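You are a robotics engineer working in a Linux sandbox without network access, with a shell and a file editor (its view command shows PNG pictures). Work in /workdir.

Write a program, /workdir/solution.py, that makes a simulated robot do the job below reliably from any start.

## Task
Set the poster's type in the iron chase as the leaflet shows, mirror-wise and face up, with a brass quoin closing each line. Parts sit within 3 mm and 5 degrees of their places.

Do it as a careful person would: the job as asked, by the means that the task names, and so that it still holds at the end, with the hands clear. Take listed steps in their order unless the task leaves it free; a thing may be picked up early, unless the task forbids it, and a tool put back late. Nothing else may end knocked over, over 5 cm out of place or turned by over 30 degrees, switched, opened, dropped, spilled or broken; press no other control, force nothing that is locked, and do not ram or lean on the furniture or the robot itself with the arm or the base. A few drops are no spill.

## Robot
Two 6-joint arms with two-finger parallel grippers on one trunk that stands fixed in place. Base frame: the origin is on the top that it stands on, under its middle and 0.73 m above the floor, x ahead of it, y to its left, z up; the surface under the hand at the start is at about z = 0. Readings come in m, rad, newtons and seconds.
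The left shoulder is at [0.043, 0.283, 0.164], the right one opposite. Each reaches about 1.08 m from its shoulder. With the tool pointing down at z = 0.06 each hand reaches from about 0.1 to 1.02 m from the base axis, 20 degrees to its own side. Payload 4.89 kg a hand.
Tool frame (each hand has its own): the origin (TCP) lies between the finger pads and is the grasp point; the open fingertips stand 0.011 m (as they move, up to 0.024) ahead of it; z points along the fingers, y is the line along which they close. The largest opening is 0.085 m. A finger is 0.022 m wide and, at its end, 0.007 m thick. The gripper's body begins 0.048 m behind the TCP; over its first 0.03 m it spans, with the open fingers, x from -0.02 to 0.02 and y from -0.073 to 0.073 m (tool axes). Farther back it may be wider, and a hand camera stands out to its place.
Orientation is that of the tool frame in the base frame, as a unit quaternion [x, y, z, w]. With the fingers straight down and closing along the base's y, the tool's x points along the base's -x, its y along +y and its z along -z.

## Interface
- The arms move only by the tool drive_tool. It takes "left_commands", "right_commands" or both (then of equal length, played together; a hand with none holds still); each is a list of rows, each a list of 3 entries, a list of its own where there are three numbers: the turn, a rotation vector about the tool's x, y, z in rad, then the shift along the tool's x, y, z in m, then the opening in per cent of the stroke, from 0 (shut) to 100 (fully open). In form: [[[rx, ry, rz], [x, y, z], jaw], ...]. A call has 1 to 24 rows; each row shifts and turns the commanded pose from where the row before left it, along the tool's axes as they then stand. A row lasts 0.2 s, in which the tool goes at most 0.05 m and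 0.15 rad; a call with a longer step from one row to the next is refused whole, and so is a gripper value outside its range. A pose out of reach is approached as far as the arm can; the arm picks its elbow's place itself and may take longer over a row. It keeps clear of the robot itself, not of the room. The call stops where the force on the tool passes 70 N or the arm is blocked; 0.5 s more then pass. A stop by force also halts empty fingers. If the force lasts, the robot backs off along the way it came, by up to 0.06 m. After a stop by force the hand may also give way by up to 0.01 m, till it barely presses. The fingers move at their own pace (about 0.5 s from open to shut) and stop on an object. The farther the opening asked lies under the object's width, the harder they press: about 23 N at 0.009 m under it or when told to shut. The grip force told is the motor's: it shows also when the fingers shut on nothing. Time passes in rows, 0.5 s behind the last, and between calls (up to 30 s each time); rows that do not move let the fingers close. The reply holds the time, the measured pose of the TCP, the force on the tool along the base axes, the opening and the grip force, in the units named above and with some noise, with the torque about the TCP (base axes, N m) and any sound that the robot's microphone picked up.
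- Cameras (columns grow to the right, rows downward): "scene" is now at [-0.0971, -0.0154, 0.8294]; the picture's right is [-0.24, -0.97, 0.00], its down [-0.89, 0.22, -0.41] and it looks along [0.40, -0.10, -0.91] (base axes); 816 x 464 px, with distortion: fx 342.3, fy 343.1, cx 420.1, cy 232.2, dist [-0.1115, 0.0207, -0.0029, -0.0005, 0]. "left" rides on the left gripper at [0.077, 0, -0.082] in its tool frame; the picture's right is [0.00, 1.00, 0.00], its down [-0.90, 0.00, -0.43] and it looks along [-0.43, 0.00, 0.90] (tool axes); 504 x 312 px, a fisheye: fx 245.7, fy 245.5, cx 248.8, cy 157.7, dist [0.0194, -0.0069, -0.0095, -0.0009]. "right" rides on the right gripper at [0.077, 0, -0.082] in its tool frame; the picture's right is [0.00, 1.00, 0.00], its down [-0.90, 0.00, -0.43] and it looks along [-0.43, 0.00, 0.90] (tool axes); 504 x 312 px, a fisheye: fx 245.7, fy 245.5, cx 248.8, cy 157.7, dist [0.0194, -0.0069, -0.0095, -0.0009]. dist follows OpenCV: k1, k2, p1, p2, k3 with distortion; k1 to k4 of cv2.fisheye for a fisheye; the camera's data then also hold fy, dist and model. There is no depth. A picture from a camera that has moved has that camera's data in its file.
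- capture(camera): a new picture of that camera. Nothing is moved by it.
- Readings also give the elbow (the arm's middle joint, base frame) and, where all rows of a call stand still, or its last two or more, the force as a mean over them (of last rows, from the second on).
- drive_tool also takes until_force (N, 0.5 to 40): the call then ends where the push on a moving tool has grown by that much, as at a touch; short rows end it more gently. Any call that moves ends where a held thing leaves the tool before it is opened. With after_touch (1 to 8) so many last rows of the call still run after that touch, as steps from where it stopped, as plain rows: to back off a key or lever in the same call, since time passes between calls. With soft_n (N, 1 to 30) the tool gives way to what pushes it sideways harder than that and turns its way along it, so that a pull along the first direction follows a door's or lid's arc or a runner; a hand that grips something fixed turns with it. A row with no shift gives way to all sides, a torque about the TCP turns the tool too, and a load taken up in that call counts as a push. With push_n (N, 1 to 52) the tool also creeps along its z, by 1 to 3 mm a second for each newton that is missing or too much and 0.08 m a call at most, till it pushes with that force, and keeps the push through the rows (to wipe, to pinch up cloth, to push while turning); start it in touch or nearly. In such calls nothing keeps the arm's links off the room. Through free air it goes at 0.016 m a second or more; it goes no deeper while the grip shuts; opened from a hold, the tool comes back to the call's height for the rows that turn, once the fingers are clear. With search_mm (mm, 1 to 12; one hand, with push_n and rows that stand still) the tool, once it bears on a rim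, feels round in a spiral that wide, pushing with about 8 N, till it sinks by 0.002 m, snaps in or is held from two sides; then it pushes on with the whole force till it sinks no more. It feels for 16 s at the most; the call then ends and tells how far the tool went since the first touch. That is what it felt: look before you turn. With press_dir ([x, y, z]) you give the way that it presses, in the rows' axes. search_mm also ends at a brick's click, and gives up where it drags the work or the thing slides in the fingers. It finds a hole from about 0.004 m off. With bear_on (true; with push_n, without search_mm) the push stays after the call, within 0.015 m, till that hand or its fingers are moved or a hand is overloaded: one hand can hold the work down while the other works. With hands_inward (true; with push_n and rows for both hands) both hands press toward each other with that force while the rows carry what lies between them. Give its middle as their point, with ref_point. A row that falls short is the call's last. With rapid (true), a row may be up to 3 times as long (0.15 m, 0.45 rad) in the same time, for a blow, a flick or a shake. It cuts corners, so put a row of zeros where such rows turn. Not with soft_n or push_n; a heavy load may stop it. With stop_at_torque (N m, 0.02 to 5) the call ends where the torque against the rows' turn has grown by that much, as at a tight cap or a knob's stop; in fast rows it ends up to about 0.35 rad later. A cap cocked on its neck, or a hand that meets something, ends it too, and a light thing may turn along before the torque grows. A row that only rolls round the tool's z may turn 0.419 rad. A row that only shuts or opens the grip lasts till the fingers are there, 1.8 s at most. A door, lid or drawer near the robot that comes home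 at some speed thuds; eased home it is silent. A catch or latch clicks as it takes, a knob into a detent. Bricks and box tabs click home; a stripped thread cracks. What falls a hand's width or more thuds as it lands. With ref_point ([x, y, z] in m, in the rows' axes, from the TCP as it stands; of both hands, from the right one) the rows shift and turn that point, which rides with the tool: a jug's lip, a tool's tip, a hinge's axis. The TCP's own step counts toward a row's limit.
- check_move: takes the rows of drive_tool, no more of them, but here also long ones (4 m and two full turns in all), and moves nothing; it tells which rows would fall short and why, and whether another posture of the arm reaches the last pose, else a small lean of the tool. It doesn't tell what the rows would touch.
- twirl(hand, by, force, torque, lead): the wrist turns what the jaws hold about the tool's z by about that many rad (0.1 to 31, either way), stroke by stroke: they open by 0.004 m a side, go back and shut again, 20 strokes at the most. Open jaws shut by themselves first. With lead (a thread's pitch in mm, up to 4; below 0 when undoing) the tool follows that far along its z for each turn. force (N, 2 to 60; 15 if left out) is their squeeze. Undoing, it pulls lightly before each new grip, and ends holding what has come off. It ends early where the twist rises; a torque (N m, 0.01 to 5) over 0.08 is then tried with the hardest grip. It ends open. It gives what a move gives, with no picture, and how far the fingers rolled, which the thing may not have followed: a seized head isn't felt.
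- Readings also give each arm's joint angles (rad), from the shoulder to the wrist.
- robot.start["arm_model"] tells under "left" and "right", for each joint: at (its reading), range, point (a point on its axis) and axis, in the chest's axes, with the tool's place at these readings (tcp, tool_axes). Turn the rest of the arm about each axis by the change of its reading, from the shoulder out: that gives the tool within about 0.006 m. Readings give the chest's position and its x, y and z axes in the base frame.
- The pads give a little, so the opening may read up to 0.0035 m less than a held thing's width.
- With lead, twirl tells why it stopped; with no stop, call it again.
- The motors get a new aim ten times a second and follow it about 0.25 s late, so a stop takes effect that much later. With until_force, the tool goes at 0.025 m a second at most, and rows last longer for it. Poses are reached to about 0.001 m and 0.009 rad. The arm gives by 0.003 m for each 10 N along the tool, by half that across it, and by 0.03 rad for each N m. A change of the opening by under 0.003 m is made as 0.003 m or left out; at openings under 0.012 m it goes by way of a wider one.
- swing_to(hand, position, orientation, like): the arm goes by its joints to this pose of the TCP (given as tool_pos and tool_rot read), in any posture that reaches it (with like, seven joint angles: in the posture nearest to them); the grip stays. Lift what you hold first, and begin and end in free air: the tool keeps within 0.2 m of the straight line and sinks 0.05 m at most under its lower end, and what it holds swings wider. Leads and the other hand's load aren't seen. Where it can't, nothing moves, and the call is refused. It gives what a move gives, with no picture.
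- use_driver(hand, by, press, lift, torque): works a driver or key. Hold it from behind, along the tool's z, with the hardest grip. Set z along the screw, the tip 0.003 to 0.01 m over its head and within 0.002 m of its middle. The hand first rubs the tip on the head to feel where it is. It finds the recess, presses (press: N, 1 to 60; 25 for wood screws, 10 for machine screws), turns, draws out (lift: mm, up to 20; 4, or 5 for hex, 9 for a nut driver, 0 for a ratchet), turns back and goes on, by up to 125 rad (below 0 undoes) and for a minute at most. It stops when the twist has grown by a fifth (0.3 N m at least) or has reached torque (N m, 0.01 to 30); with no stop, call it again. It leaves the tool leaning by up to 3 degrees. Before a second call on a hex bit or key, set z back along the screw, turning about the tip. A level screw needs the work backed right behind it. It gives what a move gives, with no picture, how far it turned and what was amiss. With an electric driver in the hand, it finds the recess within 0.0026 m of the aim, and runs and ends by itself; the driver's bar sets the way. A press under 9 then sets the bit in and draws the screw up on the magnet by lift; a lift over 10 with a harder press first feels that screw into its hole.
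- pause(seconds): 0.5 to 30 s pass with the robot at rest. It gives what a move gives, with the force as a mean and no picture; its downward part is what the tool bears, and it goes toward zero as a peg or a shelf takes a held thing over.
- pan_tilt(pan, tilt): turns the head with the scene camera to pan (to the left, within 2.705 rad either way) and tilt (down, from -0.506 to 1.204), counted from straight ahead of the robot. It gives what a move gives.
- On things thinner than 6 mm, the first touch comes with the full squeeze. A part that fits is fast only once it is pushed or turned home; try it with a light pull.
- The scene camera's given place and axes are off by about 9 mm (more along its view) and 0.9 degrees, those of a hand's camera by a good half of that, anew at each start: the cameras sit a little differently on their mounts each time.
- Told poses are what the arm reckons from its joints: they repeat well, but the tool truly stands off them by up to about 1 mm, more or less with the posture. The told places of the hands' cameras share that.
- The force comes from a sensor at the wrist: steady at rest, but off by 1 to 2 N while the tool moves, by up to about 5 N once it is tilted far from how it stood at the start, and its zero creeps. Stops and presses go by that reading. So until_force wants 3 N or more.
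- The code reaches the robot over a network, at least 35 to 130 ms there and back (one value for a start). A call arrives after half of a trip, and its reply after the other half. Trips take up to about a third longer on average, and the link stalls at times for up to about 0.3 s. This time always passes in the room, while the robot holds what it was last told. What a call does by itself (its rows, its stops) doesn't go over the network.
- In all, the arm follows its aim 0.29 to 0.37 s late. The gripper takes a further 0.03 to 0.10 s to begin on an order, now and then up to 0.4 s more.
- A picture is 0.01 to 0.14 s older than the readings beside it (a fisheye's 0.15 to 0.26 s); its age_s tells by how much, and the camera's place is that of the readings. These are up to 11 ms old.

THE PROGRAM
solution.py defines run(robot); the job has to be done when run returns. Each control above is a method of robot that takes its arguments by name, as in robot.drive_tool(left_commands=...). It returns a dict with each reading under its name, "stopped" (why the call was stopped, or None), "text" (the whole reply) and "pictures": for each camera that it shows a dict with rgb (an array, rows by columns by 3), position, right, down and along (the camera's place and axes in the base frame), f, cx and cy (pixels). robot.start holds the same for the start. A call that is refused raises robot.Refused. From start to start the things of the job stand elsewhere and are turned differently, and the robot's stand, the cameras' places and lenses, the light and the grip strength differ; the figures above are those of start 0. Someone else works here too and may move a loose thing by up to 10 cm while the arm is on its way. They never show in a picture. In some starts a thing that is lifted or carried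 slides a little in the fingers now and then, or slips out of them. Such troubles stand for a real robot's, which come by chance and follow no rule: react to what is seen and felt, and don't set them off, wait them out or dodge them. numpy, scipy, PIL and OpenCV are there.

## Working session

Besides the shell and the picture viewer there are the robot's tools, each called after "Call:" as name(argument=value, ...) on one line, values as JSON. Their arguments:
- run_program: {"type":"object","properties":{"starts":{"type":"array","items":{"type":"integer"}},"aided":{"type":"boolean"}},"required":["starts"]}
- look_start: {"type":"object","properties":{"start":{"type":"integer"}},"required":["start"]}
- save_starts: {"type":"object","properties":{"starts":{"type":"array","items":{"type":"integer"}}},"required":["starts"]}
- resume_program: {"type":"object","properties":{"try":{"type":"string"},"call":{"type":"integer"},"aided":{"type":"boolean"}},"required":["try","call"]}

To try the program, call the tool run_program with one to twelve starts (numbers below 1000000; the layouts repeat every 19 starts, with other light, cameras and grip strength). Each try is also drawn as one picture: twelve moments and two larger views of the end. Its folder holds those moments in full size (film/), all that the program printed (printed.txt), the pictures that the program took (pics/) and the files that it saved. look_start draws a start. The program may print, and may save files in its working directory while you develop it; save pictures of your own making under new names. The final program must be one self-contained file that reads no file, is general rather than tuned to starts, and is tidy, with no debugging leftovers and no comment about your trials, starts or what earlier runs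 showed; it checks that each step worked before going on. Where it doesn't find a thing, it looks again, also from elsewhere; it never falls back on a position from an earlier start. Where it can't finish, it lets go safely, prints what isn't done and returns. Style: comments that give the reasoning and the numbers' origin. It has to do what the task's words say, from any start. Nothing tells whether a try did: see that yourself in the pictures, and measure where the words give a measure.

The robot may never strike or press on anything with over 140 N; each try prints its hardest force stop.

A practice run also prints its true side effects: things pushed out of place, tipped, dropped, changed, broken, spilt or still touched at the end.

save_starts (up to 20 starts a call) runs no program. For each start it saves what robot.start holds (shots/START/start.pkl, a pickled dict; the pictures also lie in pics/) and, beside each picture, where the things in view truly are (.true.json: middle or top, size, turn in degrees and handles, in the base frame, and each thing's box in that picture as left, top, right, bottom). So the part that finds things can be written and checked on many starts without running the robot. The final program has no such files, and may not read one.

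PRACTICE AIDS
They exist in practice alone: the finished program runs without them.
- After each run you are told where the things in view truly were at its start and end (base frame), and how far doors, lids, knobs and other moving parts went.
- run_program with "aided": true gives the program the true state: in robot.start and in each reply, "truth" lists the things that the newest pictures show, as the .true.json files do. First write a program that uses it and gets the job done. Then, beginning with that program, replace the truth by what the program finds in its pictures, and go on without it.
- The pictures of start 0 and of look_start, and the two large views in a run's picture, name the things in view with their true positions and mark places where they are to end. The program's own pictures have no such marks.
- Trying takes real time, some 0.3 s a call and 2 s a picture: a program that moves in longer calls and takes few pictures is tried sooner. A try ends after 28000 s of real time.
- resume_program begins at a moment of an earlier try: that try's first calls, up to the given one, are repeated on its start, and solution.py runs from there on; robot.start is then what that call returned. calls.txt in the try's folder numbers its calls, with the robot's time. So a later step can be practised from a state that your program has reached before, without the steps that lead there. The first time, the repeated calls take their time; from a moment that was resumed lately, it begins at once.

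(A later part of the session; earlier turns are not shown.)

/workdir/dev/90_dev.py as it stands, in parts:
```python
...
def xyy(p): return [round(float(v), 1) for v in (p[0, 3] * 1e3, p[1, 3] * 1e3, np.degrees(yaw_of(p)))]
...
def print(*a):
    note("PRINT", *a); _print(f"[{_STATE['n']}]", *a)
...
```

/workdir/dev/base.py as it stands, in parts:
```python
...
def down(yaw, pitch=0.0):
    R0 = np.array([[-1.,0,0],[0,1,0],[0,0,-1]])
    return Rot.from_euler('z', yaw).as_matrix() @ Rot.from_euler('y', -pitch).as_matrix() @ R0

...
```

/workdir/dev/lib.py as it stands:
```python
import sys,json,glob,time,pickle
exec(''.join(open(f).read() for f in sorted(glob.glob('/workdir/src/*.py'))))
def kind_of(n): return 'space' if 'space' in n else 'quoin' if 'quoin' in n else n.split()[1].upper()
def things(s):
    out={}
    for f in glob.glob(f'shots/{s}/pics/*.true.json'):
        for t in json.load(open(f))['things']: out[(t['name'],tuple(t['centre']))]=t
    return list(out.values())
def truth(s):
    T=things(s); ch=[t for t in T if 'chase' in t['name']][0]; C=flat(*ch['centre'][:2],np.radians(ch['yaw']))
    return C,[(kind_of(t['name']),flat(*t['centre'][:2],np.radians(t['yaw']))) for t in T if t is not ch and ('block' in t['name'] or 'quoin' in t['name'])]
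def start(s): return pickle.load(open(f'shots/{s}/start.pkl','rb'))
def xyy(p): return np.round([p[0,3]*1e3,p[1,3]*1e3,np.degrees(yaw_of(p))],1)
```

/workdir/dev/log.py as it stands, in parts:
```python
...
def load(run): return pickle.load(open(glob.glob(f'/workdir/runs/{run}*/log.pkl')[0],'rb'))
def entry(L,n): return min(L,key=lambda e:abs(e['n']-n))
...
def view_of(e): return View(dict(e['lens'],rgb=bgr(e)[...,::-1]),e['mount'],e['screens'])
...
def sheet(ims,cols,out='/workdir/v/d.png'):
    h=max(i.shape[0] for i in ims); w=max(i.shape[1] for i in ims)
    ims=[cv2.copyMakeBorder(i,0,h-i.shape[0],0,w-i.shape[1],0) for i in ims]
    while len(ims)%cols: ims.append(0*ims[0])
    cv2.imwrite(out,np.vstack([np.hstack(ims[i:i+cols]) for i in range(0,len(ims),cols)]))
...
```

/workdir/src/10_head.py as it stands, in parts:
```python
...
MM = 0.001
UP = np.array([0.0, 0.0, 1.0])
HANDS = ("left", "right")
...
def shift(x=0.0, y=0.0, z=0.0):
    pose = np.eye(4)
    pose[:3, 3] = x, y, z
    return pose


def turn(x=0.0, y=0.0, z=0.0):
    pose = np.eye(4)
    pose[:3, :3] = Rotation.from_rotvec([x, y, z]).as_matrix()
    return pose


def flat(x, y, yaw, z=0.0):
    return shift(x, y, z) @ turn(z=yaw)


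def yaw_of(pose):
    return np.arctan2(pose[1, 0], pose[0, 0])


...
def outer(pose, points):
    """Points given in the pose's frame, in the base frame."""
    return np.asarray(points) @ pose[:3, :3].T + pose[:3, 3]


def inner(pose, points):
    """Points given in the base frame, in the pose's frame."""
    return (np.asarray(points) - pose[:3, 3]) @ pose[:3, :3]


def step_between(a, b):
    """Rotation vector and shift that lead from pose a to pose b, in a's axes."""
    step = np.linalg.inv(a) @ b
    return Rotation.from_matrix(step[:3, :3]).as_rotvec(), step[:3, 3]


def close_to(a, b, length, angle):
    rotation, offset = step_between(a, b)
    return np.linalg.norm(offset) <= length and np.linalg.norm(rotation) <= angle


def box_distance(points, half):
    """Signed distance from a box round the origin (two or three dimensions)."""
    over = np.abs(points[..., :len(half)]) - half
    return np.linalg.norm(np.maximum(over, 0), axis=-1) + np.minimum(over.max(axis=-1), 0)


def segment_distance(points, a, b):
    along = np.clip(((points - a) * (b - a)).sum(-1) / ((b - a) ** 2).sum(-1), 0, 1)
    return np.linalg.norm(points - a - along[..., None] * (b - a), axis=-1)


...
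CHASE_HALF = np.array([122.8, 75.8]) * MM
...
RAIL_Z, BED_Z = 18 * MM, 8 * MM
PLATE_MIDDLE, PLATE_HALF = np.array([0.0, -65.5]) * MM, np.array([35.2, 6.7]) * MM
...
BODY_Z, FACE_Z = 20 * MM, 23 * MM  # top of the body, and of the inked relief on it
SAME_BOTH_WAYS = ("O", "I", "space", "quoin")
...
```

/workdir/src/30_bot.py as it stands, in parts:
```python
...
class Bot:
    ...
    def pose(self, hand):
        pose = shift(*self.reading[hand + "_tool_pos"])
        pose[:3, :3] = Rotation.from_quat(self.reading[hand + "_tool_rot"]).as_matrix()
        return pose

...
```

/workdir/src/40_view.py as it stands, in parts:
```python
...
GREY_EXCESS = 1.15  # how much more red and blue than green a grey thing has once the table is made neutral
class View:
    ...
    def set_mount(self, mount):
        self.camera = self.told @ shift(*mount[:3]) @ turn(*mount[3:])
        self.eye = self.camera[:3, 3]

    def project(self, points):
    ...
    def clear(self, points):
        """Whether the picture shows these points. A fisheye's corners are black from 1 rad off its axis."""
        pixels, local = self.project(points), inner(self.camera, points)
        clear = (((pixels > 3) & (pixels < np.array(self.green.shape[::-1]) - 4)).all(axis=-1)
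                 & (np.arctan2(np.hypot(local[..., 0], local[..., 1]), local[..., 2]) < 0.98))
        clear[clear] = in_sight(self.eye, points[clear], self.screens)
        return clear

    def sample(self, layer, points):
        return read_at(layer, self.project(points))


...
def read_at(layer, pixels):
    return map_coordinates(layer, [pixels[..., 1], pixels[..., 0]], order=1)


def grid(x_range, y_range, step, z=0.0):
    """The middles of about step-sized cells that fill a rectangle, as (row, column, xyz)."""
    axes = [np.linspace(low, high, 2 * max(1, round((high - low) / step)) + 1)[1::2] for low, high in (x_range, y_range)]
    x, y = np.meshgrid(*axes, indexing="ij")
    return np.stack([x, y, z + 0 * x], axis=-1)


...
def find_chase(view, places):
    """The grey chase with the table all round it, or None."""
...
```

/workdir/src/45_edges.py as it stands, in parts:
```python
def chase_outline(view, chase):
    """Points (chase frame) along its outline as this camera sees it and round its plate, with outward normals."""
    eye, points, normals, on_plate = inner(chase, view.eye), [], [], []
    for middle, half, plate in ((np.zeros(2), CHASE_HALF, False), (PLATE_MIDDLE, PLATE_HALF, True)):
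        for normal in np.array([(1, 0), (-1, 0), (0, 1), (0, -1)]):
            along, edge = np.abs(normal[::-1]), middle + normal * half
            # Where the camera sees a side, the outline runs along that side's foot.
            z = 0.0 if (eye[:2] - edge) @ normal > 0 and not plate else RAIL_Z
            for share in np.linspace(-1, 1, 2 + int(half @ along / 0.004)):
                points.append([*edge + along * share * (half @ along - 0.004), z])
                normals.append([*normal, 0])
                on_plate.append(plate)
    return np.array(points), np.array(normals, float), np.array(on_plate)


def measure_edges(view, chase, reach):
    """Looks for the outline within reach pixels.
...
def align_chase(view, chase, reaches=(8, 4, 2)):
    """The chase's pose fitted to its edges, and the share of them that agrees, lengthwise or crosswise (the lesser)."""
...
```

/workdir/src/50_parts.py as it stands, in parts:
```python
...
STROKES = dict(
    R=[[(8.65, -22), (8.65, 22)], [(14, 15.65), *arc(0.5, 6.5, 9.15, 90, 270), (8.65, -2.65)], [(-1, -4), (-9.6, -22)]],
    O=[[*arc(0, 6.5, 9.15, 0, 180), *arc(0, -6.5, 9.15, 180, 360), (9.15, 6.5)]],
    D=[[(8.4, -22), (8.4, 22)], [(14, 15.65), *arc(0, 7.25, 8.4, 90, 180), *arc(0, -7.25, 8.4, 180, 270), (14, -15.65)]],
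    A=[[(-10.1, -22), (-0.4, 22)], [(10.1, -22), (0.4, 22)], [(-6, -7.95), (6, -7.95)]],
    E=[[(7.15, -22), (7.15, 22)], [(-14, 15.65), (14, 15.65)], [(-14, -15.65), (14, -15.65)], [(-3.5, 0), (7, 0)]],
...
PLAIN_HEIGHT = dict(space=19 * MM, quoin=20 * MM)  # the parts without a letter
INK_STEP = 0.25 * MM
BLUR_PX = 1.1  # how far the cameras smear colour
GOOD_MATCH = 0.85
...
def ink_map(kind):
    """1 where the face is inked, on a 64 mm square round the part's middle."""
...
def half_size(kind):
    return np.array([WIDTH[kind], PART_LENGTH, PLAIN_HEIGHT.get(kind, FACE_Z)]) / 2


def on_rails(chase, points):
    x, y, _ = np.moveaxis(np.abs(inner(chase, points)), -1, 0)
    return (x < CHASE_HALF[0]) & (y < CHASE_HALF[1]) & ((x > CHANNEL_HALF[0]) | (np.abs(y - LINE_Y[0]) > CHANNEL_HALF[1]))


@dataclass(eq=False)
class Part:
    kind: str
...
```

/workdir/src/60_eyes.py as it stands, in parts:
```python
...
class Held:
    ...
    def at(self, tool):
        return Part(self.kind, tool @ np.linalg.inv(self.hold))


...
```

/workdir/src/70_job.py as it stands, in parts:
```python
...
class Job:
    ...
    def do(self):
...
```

View /workdir/v/d.png

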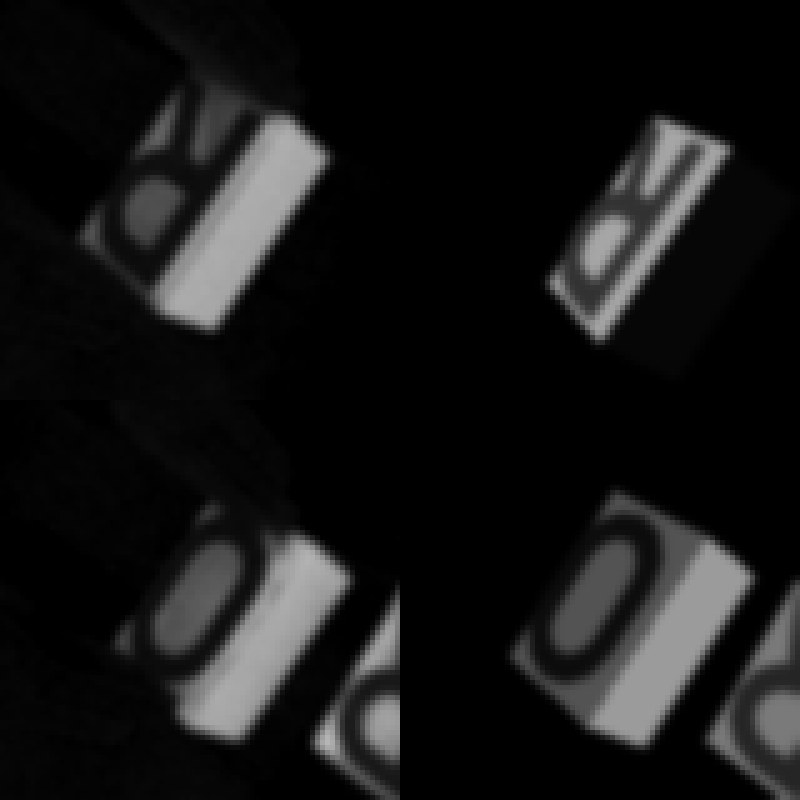

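```bash
cd /workdir; python3 - <<'EOF'
p='src/50_parts.py'; s=open(p).read()
i=s.index('@dataclass(eq=False)\nclass Part:')
s=s[:i]+'''def on_plate(chase, points, margin):
    return box_distance(inner(chase, points)[..., :2] - PLATE_MIDDLE, PLATE_HALF) < margin


@dataclass(eq=False)
class Part:
    kind: str
    pose: np.ndarray
    match: float = 0.0  # how well the picture that showed it agreed with this, up to 1
    detail: float = 0.0  # how many pixels of that picture lay on its face
    rivals: tuple = ()  # other letters that agreed nearly as well

    def middle(self):
        return outer(self.pose, half_size(self.kind)[2] * UP)

    def corners(self):
        return outer(self.pose, np.array(list(product((-1, 1), (-1, 1), (0, 2)))) * half_size(self.kind))

    def distance(self, points):
        half = half_size(self.kind)
        return box_distance(inner(self.pose, points) - half[2] * UP, half)

    def upright(self):
        """Whether it stands face up on the table."""
        return self.pose[2, 2] > 0.999 and abs(self.pose[2, 3]) < 1 * MM


def part_around(kind, middle, rotation):
    return Part(kind, shift(*middle) @ rotation @ shift(z=-half_size(kind)[2]))


class Patch:
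    """A small square of a view round a point, seen straight on, in which parts are drawn and compared.

    The chase and the known parts are drawn into it beforehand: they may hide some of a part, and a neighbour must
    not pull a fit toward itself.
    """

    def __init__(self, view, middle, step, half, known=(), chase=None):
        sight = middle - view.eye
        self.frame = shift(*middle)
        self.frame[:3, :3] = Rotation.align_vectors([sight], [UP])[0].as_matrix()
        self.view, self.step, self.half = view, step, half
        self.points = outer(self.frame, grid((-half, half), (-half, half), step))
        self.rays = np.float32(self.points - view.eye)
        pixel = np.linalg.norm(sight) / view.lens["f"]
        self.blur = np.hypot(BLUR_PX * pixel / step, 0.6)
        self.warmth = view.sample(cv2.GaussianBlur(view.warmth, (0, 0), 0.6 * step / pixel), self.points)
        self.backdrop, self.depth = np.zeros_like(self.warmth), np.full_like(self.warmth, 9)  # depth: in ray lengths
        if chase is not None:
            depth = (RAIL_Z - view.eye[2]) / self.rays[..., 2]
            at_rails = view.eye + self.rays * depth[..., None]
            self.depth = np.where(on_rails(chase, at_rails), np.float32(depth), self.depth)
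            self.backdrop = self.warmth * on_plate(chase, at_rails, 2 * MM)
        for part in sorted(known, key=lambda part: np.linalg.norm(part.middle() - view.eye)):
            if segment_distance(part.middle(), view.eye, middle + sight) < 1.4 * half + 0.03:
                self.backdrop, self.depth = self.explain(part)[0], np.minimum(self.depth, self.cast(part)[1])

    def cast(self, part):
        """How much of each cell the part's x side, y side, z side and ink fill, and the part's depth there."""
        x, y, _ = half_size(part.kind)
        eye = np.float32(inner(part.pose, self.view.eye))
        rays = np.moveaxis(self.rays @ np.float32(part.pose[:3, :3]), -1, 0) + np.float32(1e-9)
        bounds = np.float32([(-x, x), (-y, y), (0, PLAIN_HEIGHT.get(part.kind, BODY_Z))])
        low, high = (bounds.T - eye)[:, :, None, None] / rays
        enters = np.minimum(low, high)
        enter, leave = enters.max(axis=0), np.maximum(low, high).min(axis=0)
        sharpness = np.float32(0.3 * np.linalg.norm(eye) / self.step)  # edges are a cell wide, so fits see slopes
        sides = np.clip(1 + (enters - enter) * 2 * sharpness, 0, 1)
        body = np.clip(0.5 + (leave - enter) * sharpness, 0, 1) * (enter < self.depth)
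        to_face = (np.float32(FACE_Z) - eye[2]) / rays[2]
        face = (eye[:2, None, None] + rays[:2] * to_face + np.float32(0.032)) / INK_STEP - 0.5
        ink = cv2.remap(ink_map(part.kind), face[1], face[0], cv2.INTER_LINEAR) * ((to_face < self.depth) & (eye[2] > FACE_Z))
        return cv2.merge([*(sides * (body * (1 - ink) / sides.sum(axis=0))), ink]), np.where(body > 0.5, enter, np.float32(9))

    def draw(self, part):
        return cv2.GaussianBlur(self.cast(part)[0], (0, 0), self.blur)

    def explain(self, part):
        """The backdrop with the part on it, and the part's layers. The light sets a face's warmth, so that is fitted."""
        layers = self.draw(part)
        behind = self.backdrop * (1 - layers.sum(axis=2))
        columns = layers.reshape(-1, 4)
        shades = np.linalg.solve(columns.T @ columns + np.eye(4), columns.T @ (self.warmth - behind).ravel())
        brightest = max(0, shades[np.argmax(shades * columns.sum(axis=0))])
        shades = np.clip(shades, [0.2 * brightest] * 3 + [0], [np.inf] * 3 + [0.3 * brightest])
        return behind + layers @ np.float32(shades), layers

    def match(self, part):
        drawn, layers = self.explain(part)
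        near = cv2.dilate(layers.sum(axis=2), np.ones((5, 5))) > 0.05
        return 1 - np.mean((drawn - self.warmth)[near] ** 2) / (np.var(self.warmth[near]) + 1) if near.any() else 0.0

    def gains(self, part, small):
        """How much misfit the part, as drawn in the middle of a smaller patch, would take away at each shift."""
        layers = small.draw(part)
        # Of the three sides in view, those that face upward get the most light.
        light = 0.6 + 0.4 * np.maximum(0, np.sign(inner(part.pose, self.view.eye) - UP * half_size(part.kind)) * part.pose[2, :3])
        drawn = layers @ np.float32([*light, 0.1])
        covered = cv2.matchTemplate(self.backdrop * (2 * self.warmth - self.backdrop), layers.sum(axis=2), cv2.TM_CCORR)
        return cv2.matchTemplate(self.warmth, drawn, cv2.TM_CCORR) ** 2 / (drawn ** 2).sum() - covered

    def cells(self, points, small):
        """The shifts, as gains() counts them, that put the smaller patch's middle on these points."""
        eye, local = inner(self.frame, self.view.eye), inner(self.frame, points)
        across = local[..., :2] * eye[2] / (eye[2] - local[..., 2:])
        last = len(self.warmth) - len(small.warmth)
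        return tuple(np.moveaxis(np.clip(np.rint(across / self.step + last / 2), 0, last).astype(int), -1, 0))

    def material(self, part):
        """What the part is made of. Neither ink nor a glint changes this hue, as both are grey."""
        weights = self.draw(part)[..., 2:].sum(axis=2) ** 6
        redness = self.view.sample(self.view.red - GREY_EXCESS * self.view.green, self.points)
        part.hue = hue = (weights * redness).sum() / ((weights * self.warmth).sum() + 1)
        return "quoin" if hue < 0.39 else "space" if hue > 0.62 else "wood"


STANDING, IN_FINGERS, FREE = [0, 1, 5], [0, 2, 4], [0, 1, 2, 3, 4, 5]  # of the shifts along x, y, z and the turns


def refine(patches, part, freedoms):
    """Moves the part till it agrees best with the patches (Gauss-Newton); returns the misfit that is left."""
    def moved(numbers):
        step = np.zeros(6)
        step[freedoms] = numbers
        centre = shift(z=half_size(part.kind)[2])
        return Part(part.kind, part.pose @ centre @ shift(*step[:3] * MM) @ turn(*step[3:] * 0.05) @ np.linalg.inv(centre))

    def misfit(trial):
        return np.concatenate([(patch.explain(trial)[0] - patch.warmth).ravel() for patch in patches])

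    now = misfit(part)
    for _ in range(3 * len(freedoms)):
        slopes = np.array([misfit(moved(nudge)) - now for nudge in 0.3 * np.eye(len(freedoms))]).T / 0.3
        change = np.linalg.lstsq(slopes, -now, rcond=1e-3)[0]
        change /= max(1, np.abs(change).max() / 2)
        # Along the line of sight a part changes little, and the plain step falls short.
        trials = [moved(change * stretch) for stretch in (1, 2.5)]
        left, trial = min(((misfit(trial), trial) for trial in trials), key=lambda pair: pair[0] @ pair[0])
        gain = 1 - (left @ left) / (now @ now + 1)
        if gain > 0:
            now, part.pose = left, trial.pose
        if gain < 0.004:
            break
    part.match = np.mean([patch.match(part) for patch in patches])
    return now @ now


def best_trials(views, trials, middles, known, chase, count):
    """Of some (kind, rotation) and middles, the parts that promise to explain the views best, each unlike the others."""
    centre = middles.mean(axis=0)
    half = 0.032 + np.abs(middles - centre).max()
    pairs = [(Patch(view, centre, 2 * MM, round(half / (2 * MM)) * 2 * MM, known, chase), Patch(view, centre, 2 * MM, 0.03))
             for view in views]
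    cells, scored = [wide.cells(middles, small) for wide, small in pairs], []
    for kind, rotation in trials:
        part = part_around(kind, centre, rotation)
        gains = sum(wide.gains(part, small)[where] for (wide, small), where in zip(pairs, cells))
        scored.append((gains.max(), part_around(kind, middles[gains.argmax()], rotation)))
    best = []
    for _, part in sorted(scored, key=lambda entry: -entry[0]):
        if len(best) < count and not any(part.kind == other.kind and close_to(part.pose, other.pose, 1, 0.6) for other in best):
            best.append(part)
    return best


def identify(view, spot, known, chase):
    """The upright part within 15 mm of a spot on the table that explains the picture best."""
    middles, rivals = spot + grid((-0.015, 0.015), (-0.015, 0.015), 1.5 * MM, FACE_Z / 2).reshape(-1, 3), []
    for kinds, count in ((STROKES, 5), (["quoin"], 1)):
        rivals += best_trials([view], [(kind, turn(z=yaw)) for kind in kinds for yaw in
                                       np.radians(np.arange(0, 180 if kind in SAME_BOTH_WAYS else 360, 10))],
                              middles, known, chase, count)
    fine = Patch(view, rivals[0].middle(), 1 * MM, 0.036, known, chase)
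    for part in rivals:
        part.pose[2, 3] = 0
    misfits = [refine([fine], part, STANDING) for part in rivals]
    material = fine.material(rivals[int(np.argmin(misfits))])
    hue = rivals[int(np.argmin(misfits))].hue
    for i, part in enumerate(rivals):
        if (material == "wood") != (part.kind in STROKES):
            misfits[i], part.match = 2 * misfits[i], part.match / 2
        elif material != "wood":
            part.kind = material
    best = rivals[int(np.argmin(misfits))]
    best.hue = hue
    best.rivals = tuple(part.kind for part, misfit in zip(rivals, misfits) if misfit < 1.3 * min(misfits) and part is not best)
    best.lead = sorted(misfits)[1] / min(misfits)
    best.detail = cv2.contourArea(np.float32(view.project(best.corners()[[1, 3, 7, 5]])))
    return best


# The ways a part can lie: face up, on a side, on an end, face down.
RESTS = [np.eye(4), turn(y=np.pi / 2), turn(y=-np.pi / 2), turn(x=np.pi / 2), turn(x=-np.pi / 2), turn(y=np.pi)]


def locate_fallen(views, kind, point, known, chase):
    """A part that lies anyhow within 4 cm of a point, perhaps on other things; views from several sides tell how."""
    rests = RESTS[:1] + RESTS[3:4] if kind in PLAIN_HEIGHT else RESTS  # a plain part is as good as square
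    trials = [(kind, turn(z=yaw) @ tilt @ rest) for rest in rests for yaw in np.radians(np.arange(0, 360, 15))
              for tilt in (np.eye(4), turn(x=0.45), turn(x=-0.45), turn(y=0.45), turn(y=-0.45))]
    for reach, some in ((0.045, trials[::35]), (0.012, trials)):
        middles = np.vstack([grid((-reach, reach), (-reach, reach), 3 * MM, z).reshape(-1, 3) for z in np.arange(9, 46, 4) * MM])
        rivals = best_trials(views, some, middles + point * (1, 1, 0), known, chase, 8)
        point = rivals[0].middle()
    patches = [Patch(view, point, 1.2 * MM, 0.042, known, chase) for view in views]
    return min(rivals, key=lambda part: refine(patches, part, FREE))


def unexplained(view, known, chase, margin):
    """How much warm colour each pixel has that neither a known part nor the chase's plate accounts for."""
    warm = np.clip(view.warmth / (view.green + 10) - 0.2, 0, 0.4)
    plate = outer(chase, [(*PLATE_MIDDLE + PLATE_HALF * way, RAIL_Z) for way in product((-1, 0, 1), (-1, 1))])
    for corners in [plate] + [part.corners() for part in known]:
        outline = cv2.convexHull(np.rint(view.project(corners)).astype(np.int32))
        cv2.polylines(cv2.fillConvexPoly(warm, outline, 0), [outline], True, 0, 2 * margin)
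    return warm


def find_parts(view, spots, wanted, known, chase):
    """The parts that stand at the wanted ones of the spots (a 4 mm grid on the table), beside the known ones."""
    pixels, wanted, parts = view.project(spots + 0.012 * UP), wanted.copy(), []
    for _ in range(30):
        warm = read_at(unexplained(view, [*known, *parts], chase, 2), pixels)
        promise = cv2.GaussianBlur(warm * wanted, (0, 0), 2.5) * wanted
        if promise.max() < 0.06:  # an upright letter gives 0.15 or more
            break
        spot = spots[np.unravel_index(promise.argmax(), promise.shape)]
        wanted &= np.linalg.norm(spots - spot, axis=-1) > 0.012
        part = identify(view, spot, [*known, *parts], chase)
        if part.match < GOOD_MATCH and np.linalg.norm(part.pose[:3, 3] - spot) > 0.008:
            part = identify(view, part.pose[:3, 3], [*known, *parts], chase)
        parts.append(part)
    # The first of two neighbours was fitted while the second was not known.
    for i, part in enumerate(parts):
        if any(np.linalg.norm(part.middle() - later.middle()) < 0.07 for later in parts[i + 1:]):
            parts[i] = identify(view, part.pose[:3, 3], [*known, *parts[:i], *parts[i + 1:]], chase)
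    return [part for part in parts if view.clear(part.corners()[1::2]).all()]
'''
open(p,'w').write(s)
p='src/45_edges.py'; s=open(p).read()
s=s.replace('on_plate','of_plate'); open(p,'w').write(s)
EOF
cat > dev/t3.py <<'EOF'
exec(open('/workdir/dev/log.py').read())
L=load('010')
for n in (92,116):
    e=entry(L,n); v=view_of(e); H=Held(**e['held']); part=H.at(e['tool']['left']); pose=part.pose; h=half_size(part.kind)[2]
    patch=Patch(v,part.middle(),1*MM,0.04,parts(e['set']),e['chase'])
    for z0 in (0,-5,-10,-15):
        for x0 in (-3,3):
            part.pose=pose@shift(x0*MM,0,z0*MM)
            m=refine([patch],part,IN_FINGERS)
            r,o=step_between(pose@shift(z=h),part.pose@shift(z=h)); print(n,x0,z0,np.round(o*1e3,1),np.round(np.degrees(r[1]),1),round(part.match,3),round(m/1e3))
pt=np.array([.38,-.047,.025]); V=[]
for e in L:
    if e['n']>122 and e['camera']!='scene':
        v=view_of(e)
        if v.clear(pt[None]+np.array([[.03,0,0],[-.03,0,0],[0,.03,0],[0,-.03,0]])).all() and np.linalg.norm(v.eye-pt)<.4: V.append(v); print(e['n'],np.round(v.eye-pt,2))
for sel in ((0,1,2),(1,3,4),(2,4,5)):
    t=time.time(); vs=[V[i] for i in sel]
    p=locate_fallen(vs,'O',pt+(.02,-.03,0),parts(e['set']),e['chase']); print(np.round(p.middle()*1e3,1),xyy(p.pose),np.degrees(np.arccos(p.pose[2,2])),p.match,time.time()-t)
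sheet([draw(v,[p]) for v in vs],2)
EOF
python3 dev/t3.py; python3 dev/t2.py | awk '{print}' | cut -c1-80 | head -60
```

```text
92 -3 0 [1.4 0.  4.1] -4.3 0.929 182
92 3 0 [1.3 0.  4.1] -5.4 0.931 179
92 -3 -5 [-0.8  0.   0. ] -3.7 0.955 120
92 3 -5 [ 1.2 -0.   3.6] -3.1 0.932 175
92 -3 -10 [-0.7  0.   0.1] -4.5 0.954 123
92 3 -10 [17.8  0.  -0.4] -28.3 0.615 1364
92 -3 -15 [ -1.6   0.  -13. ] -0.8 0.044 2027
92 3 -15 [16.2 -0.  -3.5] -29.0 0.643 1293
116 -3 0 [ 1.8 -0.  -5.7] -7.4 0.902 374
116 3 0 [ 2.  -0.  -5.3] -7.7 0.899 380
116 -3 -5 [ 1.8 -0.  -5.6] -7.4 0.901 375
116 3 -5 [ 0.8  0.  -7.7] -6.2 0.911 351
116 -3 -10 [ 1.9 -0.  -5.4] -6.9 0.899 380
116 3 -10 [ 1.5  0.  -6.3] -9.3 0.904 366
116 -3 -15 [ -0.   0. -10.] -10.0 0.913 341
116 3 -15 [ 1.9 -0.  -5.6] -7.2 0.9 376
133 [-0.03 -0.12  0.31]
137 [0.11 0.19 0.31]
145 [0.06 0.24 0.16]
165 [-0.1   0.19  0.31]
169 [ 0.03 -0.07  0.31]
173 [-0.12 -0.05  0.31]
177 [0.06 0.06 0.31]
181 [-0.13  0.08  0.31]
193 [-0.05 -0.08  0.31]
197 [ 0.15 -0.02  0.31]
209 [ 0.06 -0.01  0.31]
213 [ 0.17 -0.13  0.31]
217 [-0.14  0.01  0.31]
246 [-0.12  0.14  0.31]
296 [0.16 0.03 0.31]
[379.  -47.5  24.3] [381.8 -47.8 -92.3] 14.016055629023475 0.9568942 3.000901460647583
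[379.3 -47.   24.5] [382.  -47.4 -93.1] 13.713661638998294 0.94499373 2.8561325073242188
[379.3 -47.   24.7] [382.  -47.3  87.5] 13.913306275710779 0.94950587 2.9983179569244385
9 0 5.6
    quoin quoin [ 0.9 -0.1 -0.4] 0.94 2.95 0.33 
    quoin R [-58.5  70.9 122.6] 0.96 6.2 0.34 <<<<
    T T [-1.7 -1.1  0.7] 0.96 5.29 0.47 
    U U [-0.4 -0.   0.2] 0.97 6.17 0.5 
    R R [-0.2  1.3 -0.2] 0.97 3.78 0.48 
    D D [-1.3 -0.2 -1. ] 0.95 1.27 0.49 
    R R [-1.   0.5  0.7] 0.97 6.57 0.49 
    I I [-1.3  1.1  0. ] 0.96 3.84 0.48 
    D D [ 0.3 -0.2 -0.2] 0.97 3.1 0.54 
9 2 2.1
    E E [ 1.   0.8 -0.1] 0.98 6.38 0.47 
    A A [0.4 0.7 0.9] 0.96 7.77 0.46 
    E E [-0.8  0.8 -0.5] 0.97 6.36 0.48 
    D D [ 0.2 -0.   0.1] 0.95 1.84 0.51 
9 4 5.6
    E E [1.1 0.4 0.2] 0.98 2.25 0.48 
    quoin R [-58.8  70.1 122.3] 0.95 3.67 0.34 <<<<
    R R [ 0.4  0.7 -0.2] 0.98 3.23 0.47 
    T T [-1.1 -0.9  0.2] 0.97 7.23 0.46 
    U U [-0.2 -0.  -0.5] 0.98 6.59 0.49 
    R R [-0.8  0.3  0.2] 0.98 6.64 0.49 
    D D [-1.5 -0.2  0.9] 0.96 1.47 0.47 
    quoin quoin [ 0.5  0.2 -0.2] 0.94 2.27 0.33 
    I I [-1.2  1.4  0.9] 0.98 6.06 0.48 
    D D [-0.   0.   0.2] 0.97 4.28 0.51 
9 7 1.8
    quoin R [-57.3  68.7 122.9] 0.95 6.47 0.33 <<<<
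    R R [0.1 0.  0. ] 0.96 12.08 0.51 
9 8 1.3
    quoin R [-58.   68.3 123.3] 0.96 5.34 0.34 <<<<
    R R [ 0.3  0.  -0.1] 0.96 7.55 0.5 
9 28 5.7
    quoin quoin [ 0.3 -0.6 -0.9] 0.95 3.7 0.34 
    T T [-1.6 -1.2  1.3] 0.96 5.29 0.47 
    quoin R [-58.5  70.8 123.4] 0.95 6.0 0.34 <<<<
    D D [-1.2 -0.1 -1.1] 0.94 1.36 0.5 
    R R [-0.3  1.2  0. ] 0.97 4.96 0.49 
    U U [-0.6  0.2  0.1] 0.98 8.59 0.5 
    R R [-0.6  0.6  0.7] 0.97 8.04 0.5 
    I I [-0.7  0.9  0.1] 0.96 4.16 0.48 
9 30 4.2
    quoin R [-58.3  69.8 122.8] 0.97 8.16 0.33 <<<<
    E E [-0.5  1.5 -0.1] 0.96 5.7 0.5 
    D D [-0.6 -0.2 -0. ] 0.97 3.09 0.49 
9 36 2.6
    E E [-1.1  0.8  0.1] 0.94 1.01 0.49 
    D D [ 0.1 -0.2 -0.3] 0.97 3.84 0.48 
9 37 1.7
    A A [-0.3  1.1  0.3] 0.95 6.45 0.44 
    D D [-0.4  0.4  0.4] 0.94 2.72 0.46 
1 0 5.8
    quoin quoin [ 0.6 -1.   0.8] 0.96 3.53 0.33 
    D D [0.7 0.6 0.4] 0.96 2.27 0.47 
    L L [0.3 0.5 0.7] 0.98 7.02 0.48 
    O O [-0.1  0.6  0.5] 0.94 1.22 0.51 
    D D [-0.3 -0.4  0.8] 0.98 5.17 0.48 
    A A [ 0.2 -0.3  0.4] 0.98 11.56 0.47 
    space space [-0.2 -1.8  0.4] 0.97 3.06 0.69 
1 3 5.5
```

```bash
cd /workdir; cat > dev/t4.py <<'EOF'
exec(open('/workdir/dev/log.py').read())
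L=load('010'); C=flat(.351,.0128,np.radians(-95.2))
ims=[]
for e in L[:30]:
    if e['camera']=='scene' : continue
    if e['n']<=52: e['mount']=L[20]['mount'] if False else [x for x in L if x['camera']==e['camera'] and x['n']>60][0]['mount']
    v=view_of(e); c,s=align_chase(v,C)
    if s>.3: print(e['n'],e['camera'],np.round(inner(C,v.eye)*1e3),xyy(np.linalg.inv(C)@c),round(s,2))
    if e['n'] in (92,116):
        pts,pix,acr,_,_=measure_edges(v,c,3); im=draw(v,[],3); pr=v.project(outer(C,pts))
        for a,b in zip(pix,pr):
            cv2.circle(im,tuple(np.rint((a+.5)*3-.5).astype(int).tolist()),1,(0,0,255),-1); cv2.circle(im,tuple(np.rint((b+.5)*3-.5).astype(int).tolist()),1,(255,255,0),-1)
        ims.append(im[200:,500:1300])
sheet(ims,2)
EOF
python3 dev/t4.py
```

```text
12 left [ 100. -106.  251.] [ 0.5 -0.2 -0.3] 1.0
16 left [ -5. -19. 326.] [ 0.6  0.4 -0.2] 1.0
20 left [-72. -98. 207.] [-0.1 -0.1 -0. ] 0.95
24 left [ -2. -14. 227.] [ 0.8 -0.1 -0.1] 1.0
28 left [-32.  55. 316.] [ 0.2 -0.  -0.1] 0.64
36 right [ 38. 116. 247.] [ 0.2 -0.   0.1] 0.64
40 right [ -2.   1. 317.] [-0.1  0.4  0.1] 0.93
44 right [ 75. -64. 204.] [0.1 0.1 0. ] 0.97
48 right [ -1.   2. 218.] [-0.1  0.1  0.1] 0.99
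52 right [-47. -55. 309.] [-0.  -0.1  0.1] 1.0
58 left [-16.  91. 357.] [ 0.8 10.8  0.1] 0.81
65 right [439.  57. 299.] [-9.7  8.8 -0.5] 0.83
71 left [-374.  100.  309.] [-4.9 10.5 -0.2] 0.6
75 left [-307. -185.  309.] [ 0.7  2.  -0.5] 0.72
79 left [-216.   -7.  309.] [-4.8  7.7 -0.2] 0.38
83 left [ -35. -255.  168.] [0.2 9.8 0. ] 0.4
92 left [166.  14. 174.] [-1.1 -0.2 -0.2] 0.91
103 left [171.  28. 176.] [-1.3 -0.  -0.2] 0.97
107 left [282. 151. 167.] [-8.5 -0.5 -0.1] 0.74
116 left [138.  14. 174.] [ 0.4 -0.3 -0.1] 0.89
127 left [-195.  -11.  338.] [ 1.2  0.3 -0.2] 0.98
133 left [184.  11. 339.] [0.1 8.  0. ] 0.55
137 left [-140.  123.  338.] [ 0.3  0.4 -0. ] 0.7
141 left [-294. -168.  338.] [ 4.7  0.7 -0.2] 0.6
145 left [-191.   76.  188.] [-3.3  0.2 -0.3] 0.66
151 right [293. 156. 330.] [-3.5 -0.6  0.3] 0.83
155 right [  91. -228.  331.] [-0.6  0.3  0.1] 0.62
```

View /workdir/v/d.png

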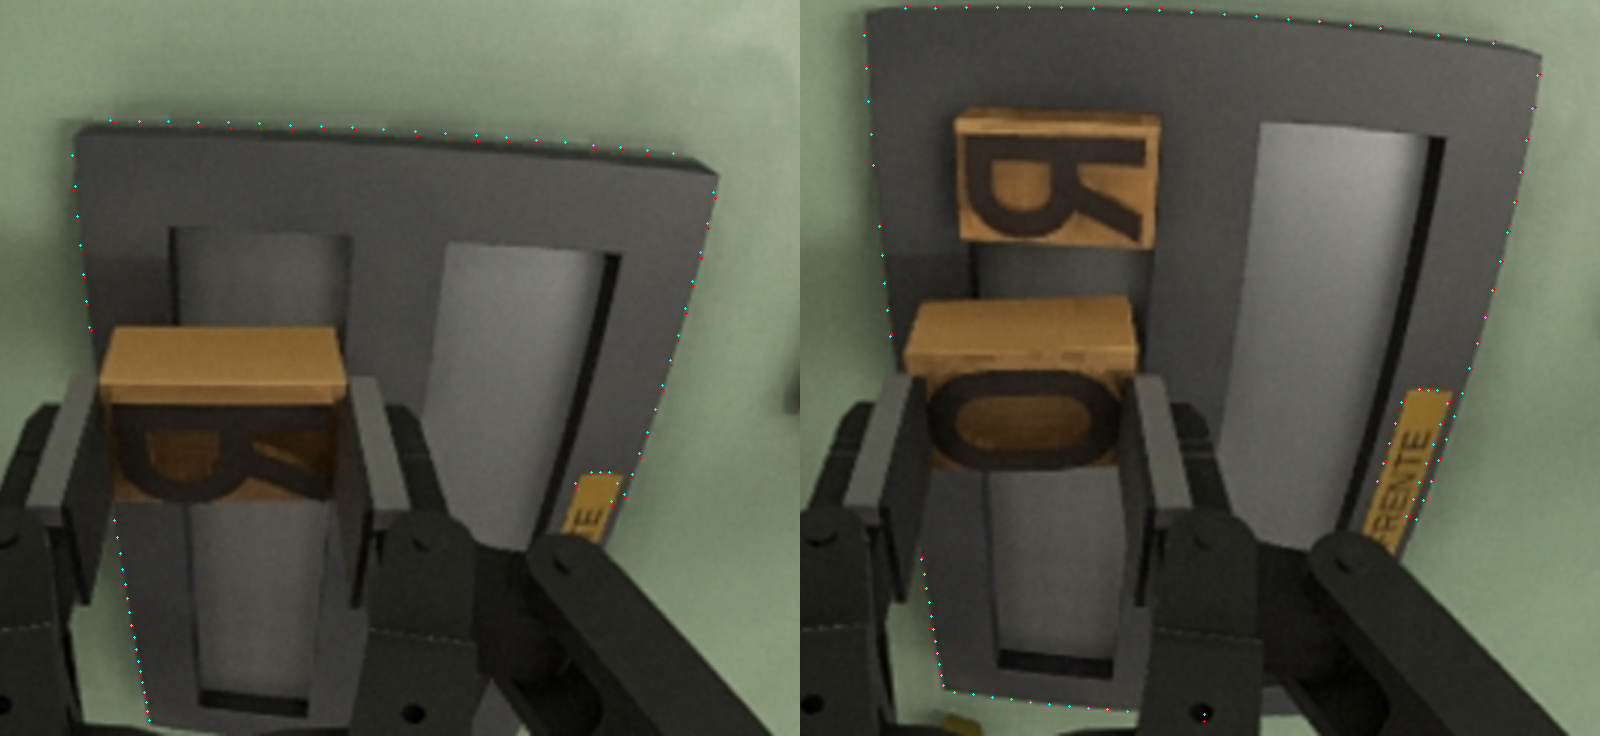

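```bash
cd /workdir; cat > src/45_edges.py <<'EOF'


def measure_edges(view, chase, reach):
    """Looks for the chase's upper edges and its plate's within reach pixels of where this pose puts them.

    Returns the points found (chase frame), their pixels, the edges' normals in the picture, and which points lie
    on edges that run across the chase: of those found, and of all that the camera could see.
    """
    eye, found, crosswise = inner(chase, view.eye), [], []
    steps = np.arange(-reach - 2, reach + 2.01, 0.25)
    for (middle, half), normal in product(((np.zeros(2), CHASE_HALF), (PLATE_MIDDLE, PLATE_HALF)),
                                          np.array([(1, 0), (-1, 0), (0, 1), (0, -1)])):
        along, edge = np.abs(normal[::-1]), middle + normal * half
        shares = np.linspace(-1, 1, 2 + int(half @ along / 0.004))[:, None] * (half @ along - 0.004)
        points = np.c_[edge + along * shares, np.full(len(shares), RAIL_Z)]
        points = points[view.clear(outer(chase, points))]
        side_width = (eye[:2] - edge) @ normal * RAIL_Z * view.lens["f"] / np.sum((eye[:2] - edge) ** 2 * np.abs(normal) + eye[2] ** 2 / 2)
        # Each layer rises outward across its edge. The iron's sides mirror the table, so their feet are of no use.
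        if half is PLATE_HALF:
            layer = -view.warmth / 3
        elif side_width > 2.5:
            layer = -view.green / 2
        elif side_width < 0.7:
            layer = view.green - (view.red + view.blue) / (2 * GREY_EXCESS)
        else:
            continue
        pixels = view.project(outer(chase, points))
        tangent = view.project(outer(chase, points + np.r_[along, 0] * 1e-4)) - pixels
        tangent /= np.linalg.norm(tangent, axis=1, keepdims=True)
        across = tangent[:, ::-1] * (-1, 1)
        across *= np.sign(((view.project(outer(chase, points + np.r_[normal, 0] * 1e-4)) - pixels) * across).sum(axis=1))[:, None]
        strips = (pixels[:, None, None] + steps[:, None, None] * across[:, None, None]
                  + np.arange(-3, 4)[:, None] * tangent[:, None, None])
        slope = 4 * gaussian_filter1d(read_at(layer, strips).mean(axis=2), 3, axis=1, order=1)
        peak = 8 + slope[:, 8:-8].argmax(axis=1)
        before, at, after = (slope[np.arange(len(peak)), peak + k] for k in (-1, 0, 1))
        offset = steps[peak] + 0.125 * (before - after) / np.minimum(before - 2 * at + after, -1e-6)
        crosswise.append(np.full(len(points), normal[0] != 0))
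        good = (at > 1.2) & (at >= np.maximum(before, after))
        found.append([values[good] for values in (points, pixels + offset[:, None] * across, across, crosswise[-1])])
    return *(np.concatenate(values) for values in zip(*found)), np.concatenate(crosswise)


def edge_misfit(view, chase, edges):
    points, pixels, across = edges[:3]
    return ((view.project(outer(chase, points)) - pixels) * across).sum(axis=1)


def align_chase(view, chase, reaches=(8, 4, 2)):
    """The chase's pose fitted to its edges, and the share of them that agrees, lengthwise or crosswise (the lesser)."""
    change = np.zeros(3)
    for reach in reaches:
        edges = measure_edges(view, chase @ flat(*change), reach)
        change = least_squares(lambda c: np.r_[edge_misfit(view, chase @ flat(*c), edges), c * (30, 30, 5)], change,
                               loss="cauchy", f_scale=max(0.4, reach / 5), x_scale=1e-3).x
    chase = chase @ flat(*change)
    agreeing = edges[3][np.abs(edge_misfit(view, chase, edges)) < 1]
    return chase, min((agreeing == way).sum() / max((edges[4] == way).sum(), 10) for way in (False, True))


def calibrate(views, chases):
    """A hand camera's true mount and the chase's pose, from views of it and the pose that each suggests alone."""
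    def misfit(numbers, all_edges):
        for view in views:
            view.set_mount(numbers[:6])
        chase = flat(*numbers[6:])
        # The last term says that a mount is off by millimetres and hundredths of a radian, as the robot's notes do.
        return np.concatenate([edge_misfit(view, chase, edges) for view, edges in zip(views, all_edges)]
                              + [numbers[:6] * np.repeat([60, 40], 3)])

    numbers = np.r_[np.zeros(6), chases[0][:2, 3], yaw_of(chases[0])]
    for reach, scale in ((5, 5.0), (3, 0.6), (1.5, 0.3)):
        all_edges = [measure_edges(view, chase, reach) for view, chase in zip(views, chases)]
        numbers = least_squares(misfit, numbers, args=(all_edges,), loss="cauchy", f_scale=scale, x_scale=1e-3).x
        error = np.median(np.abs(misfit(numbers, all_edges)))
        chases = [flat(*numbers[6:])] * len(views)
    return numbers[:6], chases[0], error
EOF
cat > dev/t4.py <<'EOF'
exec(open('/workdir/dev/log.py').read())
L=load('010'); C=flat(.351,.0128,np.radians(-95.2)); M={}
for h in HANDS:
    V=[view_of(dict(e,mount=np.zeros(6))) for e in L if e['camera']==h and e['n']<=52]
    cs=[align_chase(v,find_chase(v,outer(C,grid((-.12,.12),(-.12,.12),.012))))[0] for v in V]
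    M[h],c,err=calibrate(V,cs); print(h,np.round(M[h]*1e3,1),xyy(c),err)
res={}
for e in L[:45]:
    if e['camera']=='scene' : continue
    v=view_of(dict(e,mount=M[e['camera']])); c,s=align_chase(v,C)
    if s>.3: print(e['n'],e['camera'],np.round(inner(C,v.eye)*1e3),xyy(np.linalg.inv(C)@c),round(s,2))
    if s>.6 and np.linalg.norm(inner(C,v.eye)[:2])<.2:
        E=measure_edges(v,c,2); m=edge_misfit(v,c,E); eye=inner(c,v.eye); mmpx=np.linalg.norm(E[0]-eye,axis=1)/245*1e3
        for p,r in zip(E[0],m*mmpx):
            if abs(abs(p[0])-CHASE_HALF[0])<1e-6: k=('end',(eye[0]-p[0])*p[0]>0)
            elif abs(abs(p[1])-CHASE_HALF[1])<1e-6: k=('long',(eye[1]-p[1])*p[1]>0)
            elif abs(abs(p[0])-PLATE_HALF[0])<1e-6: k=('plate end',)
            else: k=('plate',p[1]>PLATE_MIDDLE[1])
            res.setdefault(k,[]).append(-r)
for k,r in res.items(): print(k,len(r),'outward mm',np.round(np.median(r),2),np.round(np.std(r),2))
EOF
python3 dev/t4.py
```

```text
left [  4.6  -1.8 -10.4  -0.8   1.6  -2.4] [350.9  12.3 -95.4] 0.23762839623795895
right [ 1.7  2.9 -1.  -7.5 -1.1  8.8] [350.9  12.8 -95.3] 0.1871366578445394
12 left [ 100. -106.  251.] [ 0.5 -0.2 -0.3] 1.0
16 left [ -5. -19. 326.] [ 0.9  0.4 -0.2] 1.0
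20 left [-72. -98. 208.] [ 0.  -0.2 -0.1] 1.0
24 left [ -2. -14. 227.] [ 1.  -0.3 -0.2] 1.0
28 left [-33.  55. 316.] [ 0.3  0.1 -0.2] 0.78
36 right [ 38. 117. 248.] [ 0.3 -0.1 -0. ] 0.89
40 right [ -2.   0. 318.] [-0.1  0.2 -0. ] 0.94
44 right [ 75. -64. 204.] [ 0.1 -0.1 -0.1] 0.97
48 right [ -1.   2. 218.] [-0.1 -0.1 -0. ] 0.95
52 right [-47. -55. 309.] [-0.  -0.2 -0. ] 1.0
58 left [-16.  91. 357.] [ 0.5  0.8 -0.2] 1.0
65 right [438.  56. 300.] [ 1.  -0.2 -0.1] 1.0
75 left [-307. -185.  309.] [ 0.6  1.1 -0.1] 0.83
79 left [-216.   -7.  310.] [-0.3  0.3 -0.2] 1.0
83 left [ -35. -255.  168.] [ 0.5  0.1 -0.2] 0.58
92 left [166.  14. 175.] [ 0.5 -0.1 -0.3] 1.0
103 left [171.  28. 176.] [ 1.   0.1 -0.4] 1.0
107 left [282. 151. 167.] [ 0.8 -1.2 -0.1] 0.93
116 left [138.  14. 174.] [-0.2 -0.4 -0.1] 0.76
127 left [-195.  -11.  338.] [ 1.3  0.2 -0.2] 0.98
137 left [-140.  123.  339.] [ 0.7  0.3 -0.2] 0.83
141 left [-294. -168.  338.] [ 1.5  0.4 -0.3] 0.8
145 left [-191.   76.  188.] [ 0.   0.3 -0.3] 0.83
151 right [293. 156. 331.] [ 0.6  0.1 -0.1] 1.0
155 right [  91. -228.  331.] [-0.2  0.3 -0. ] 0.84
159 right [402. -16. 331.] [0.  0.7 0.1] 0.5
165 left [-122.  -83.  338.] [-0.3  0.3 -0.2] 1.0
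169 left [123.  68. 338.] [-0.1  0.5 -0.1] 0.99
173 left [119. -83. 338.] [ 0.4  0.5 -0.2] 1.0
177 left [ -8.  89. 339.] [-0.2  1.  -0.2] 0.81
181 left [ -8. -99. 338.] [ 0.3  0.7 -0.2] 1.0
185 left [-138.   24.  338.] [-0.3  0.7 -0.2] 1.0
189 left [-55. 173. 338.] [-0.2  0.7 -0.2] 0.91
193 left [137.  -9. 338.] [ 0.7  0.4 -0.2] 1.0
197 left [ 64. 188. 338.] [-0.1  0.3 -0.1] 0.9
201 left [-79.  86. 337.] [-0.3  0.7 -0.2] 0.87
205 left [-213.  167.  338.] [-0.2  0.9 -0.1] 0.7
209 left [ 61.  90. 338.] [ 0.1  0.6 -0.1] 0.9
213 left [173. 214. 338.] [-0.3  0.3 -0. ] 0.99
217 left [  59. -102.  338.] [ 0.2  0.3 -0.1] 1.0
('end', np.False_) 710 outward mm 0.04 0.26
('long', np.False_) 1043 outward mm 0.05 0.56
('plate end',) 143 outward mm 0.14 0.59
('plate', np.True_) 224 outward mm 0.25 0.31
('plate', np.False_) 225 outward mm 0.33 0.65
('long', np.True_) 266 outward mm 0.02 0.32
('end', np.True_) 120 outward mm 0.06 0.25
```

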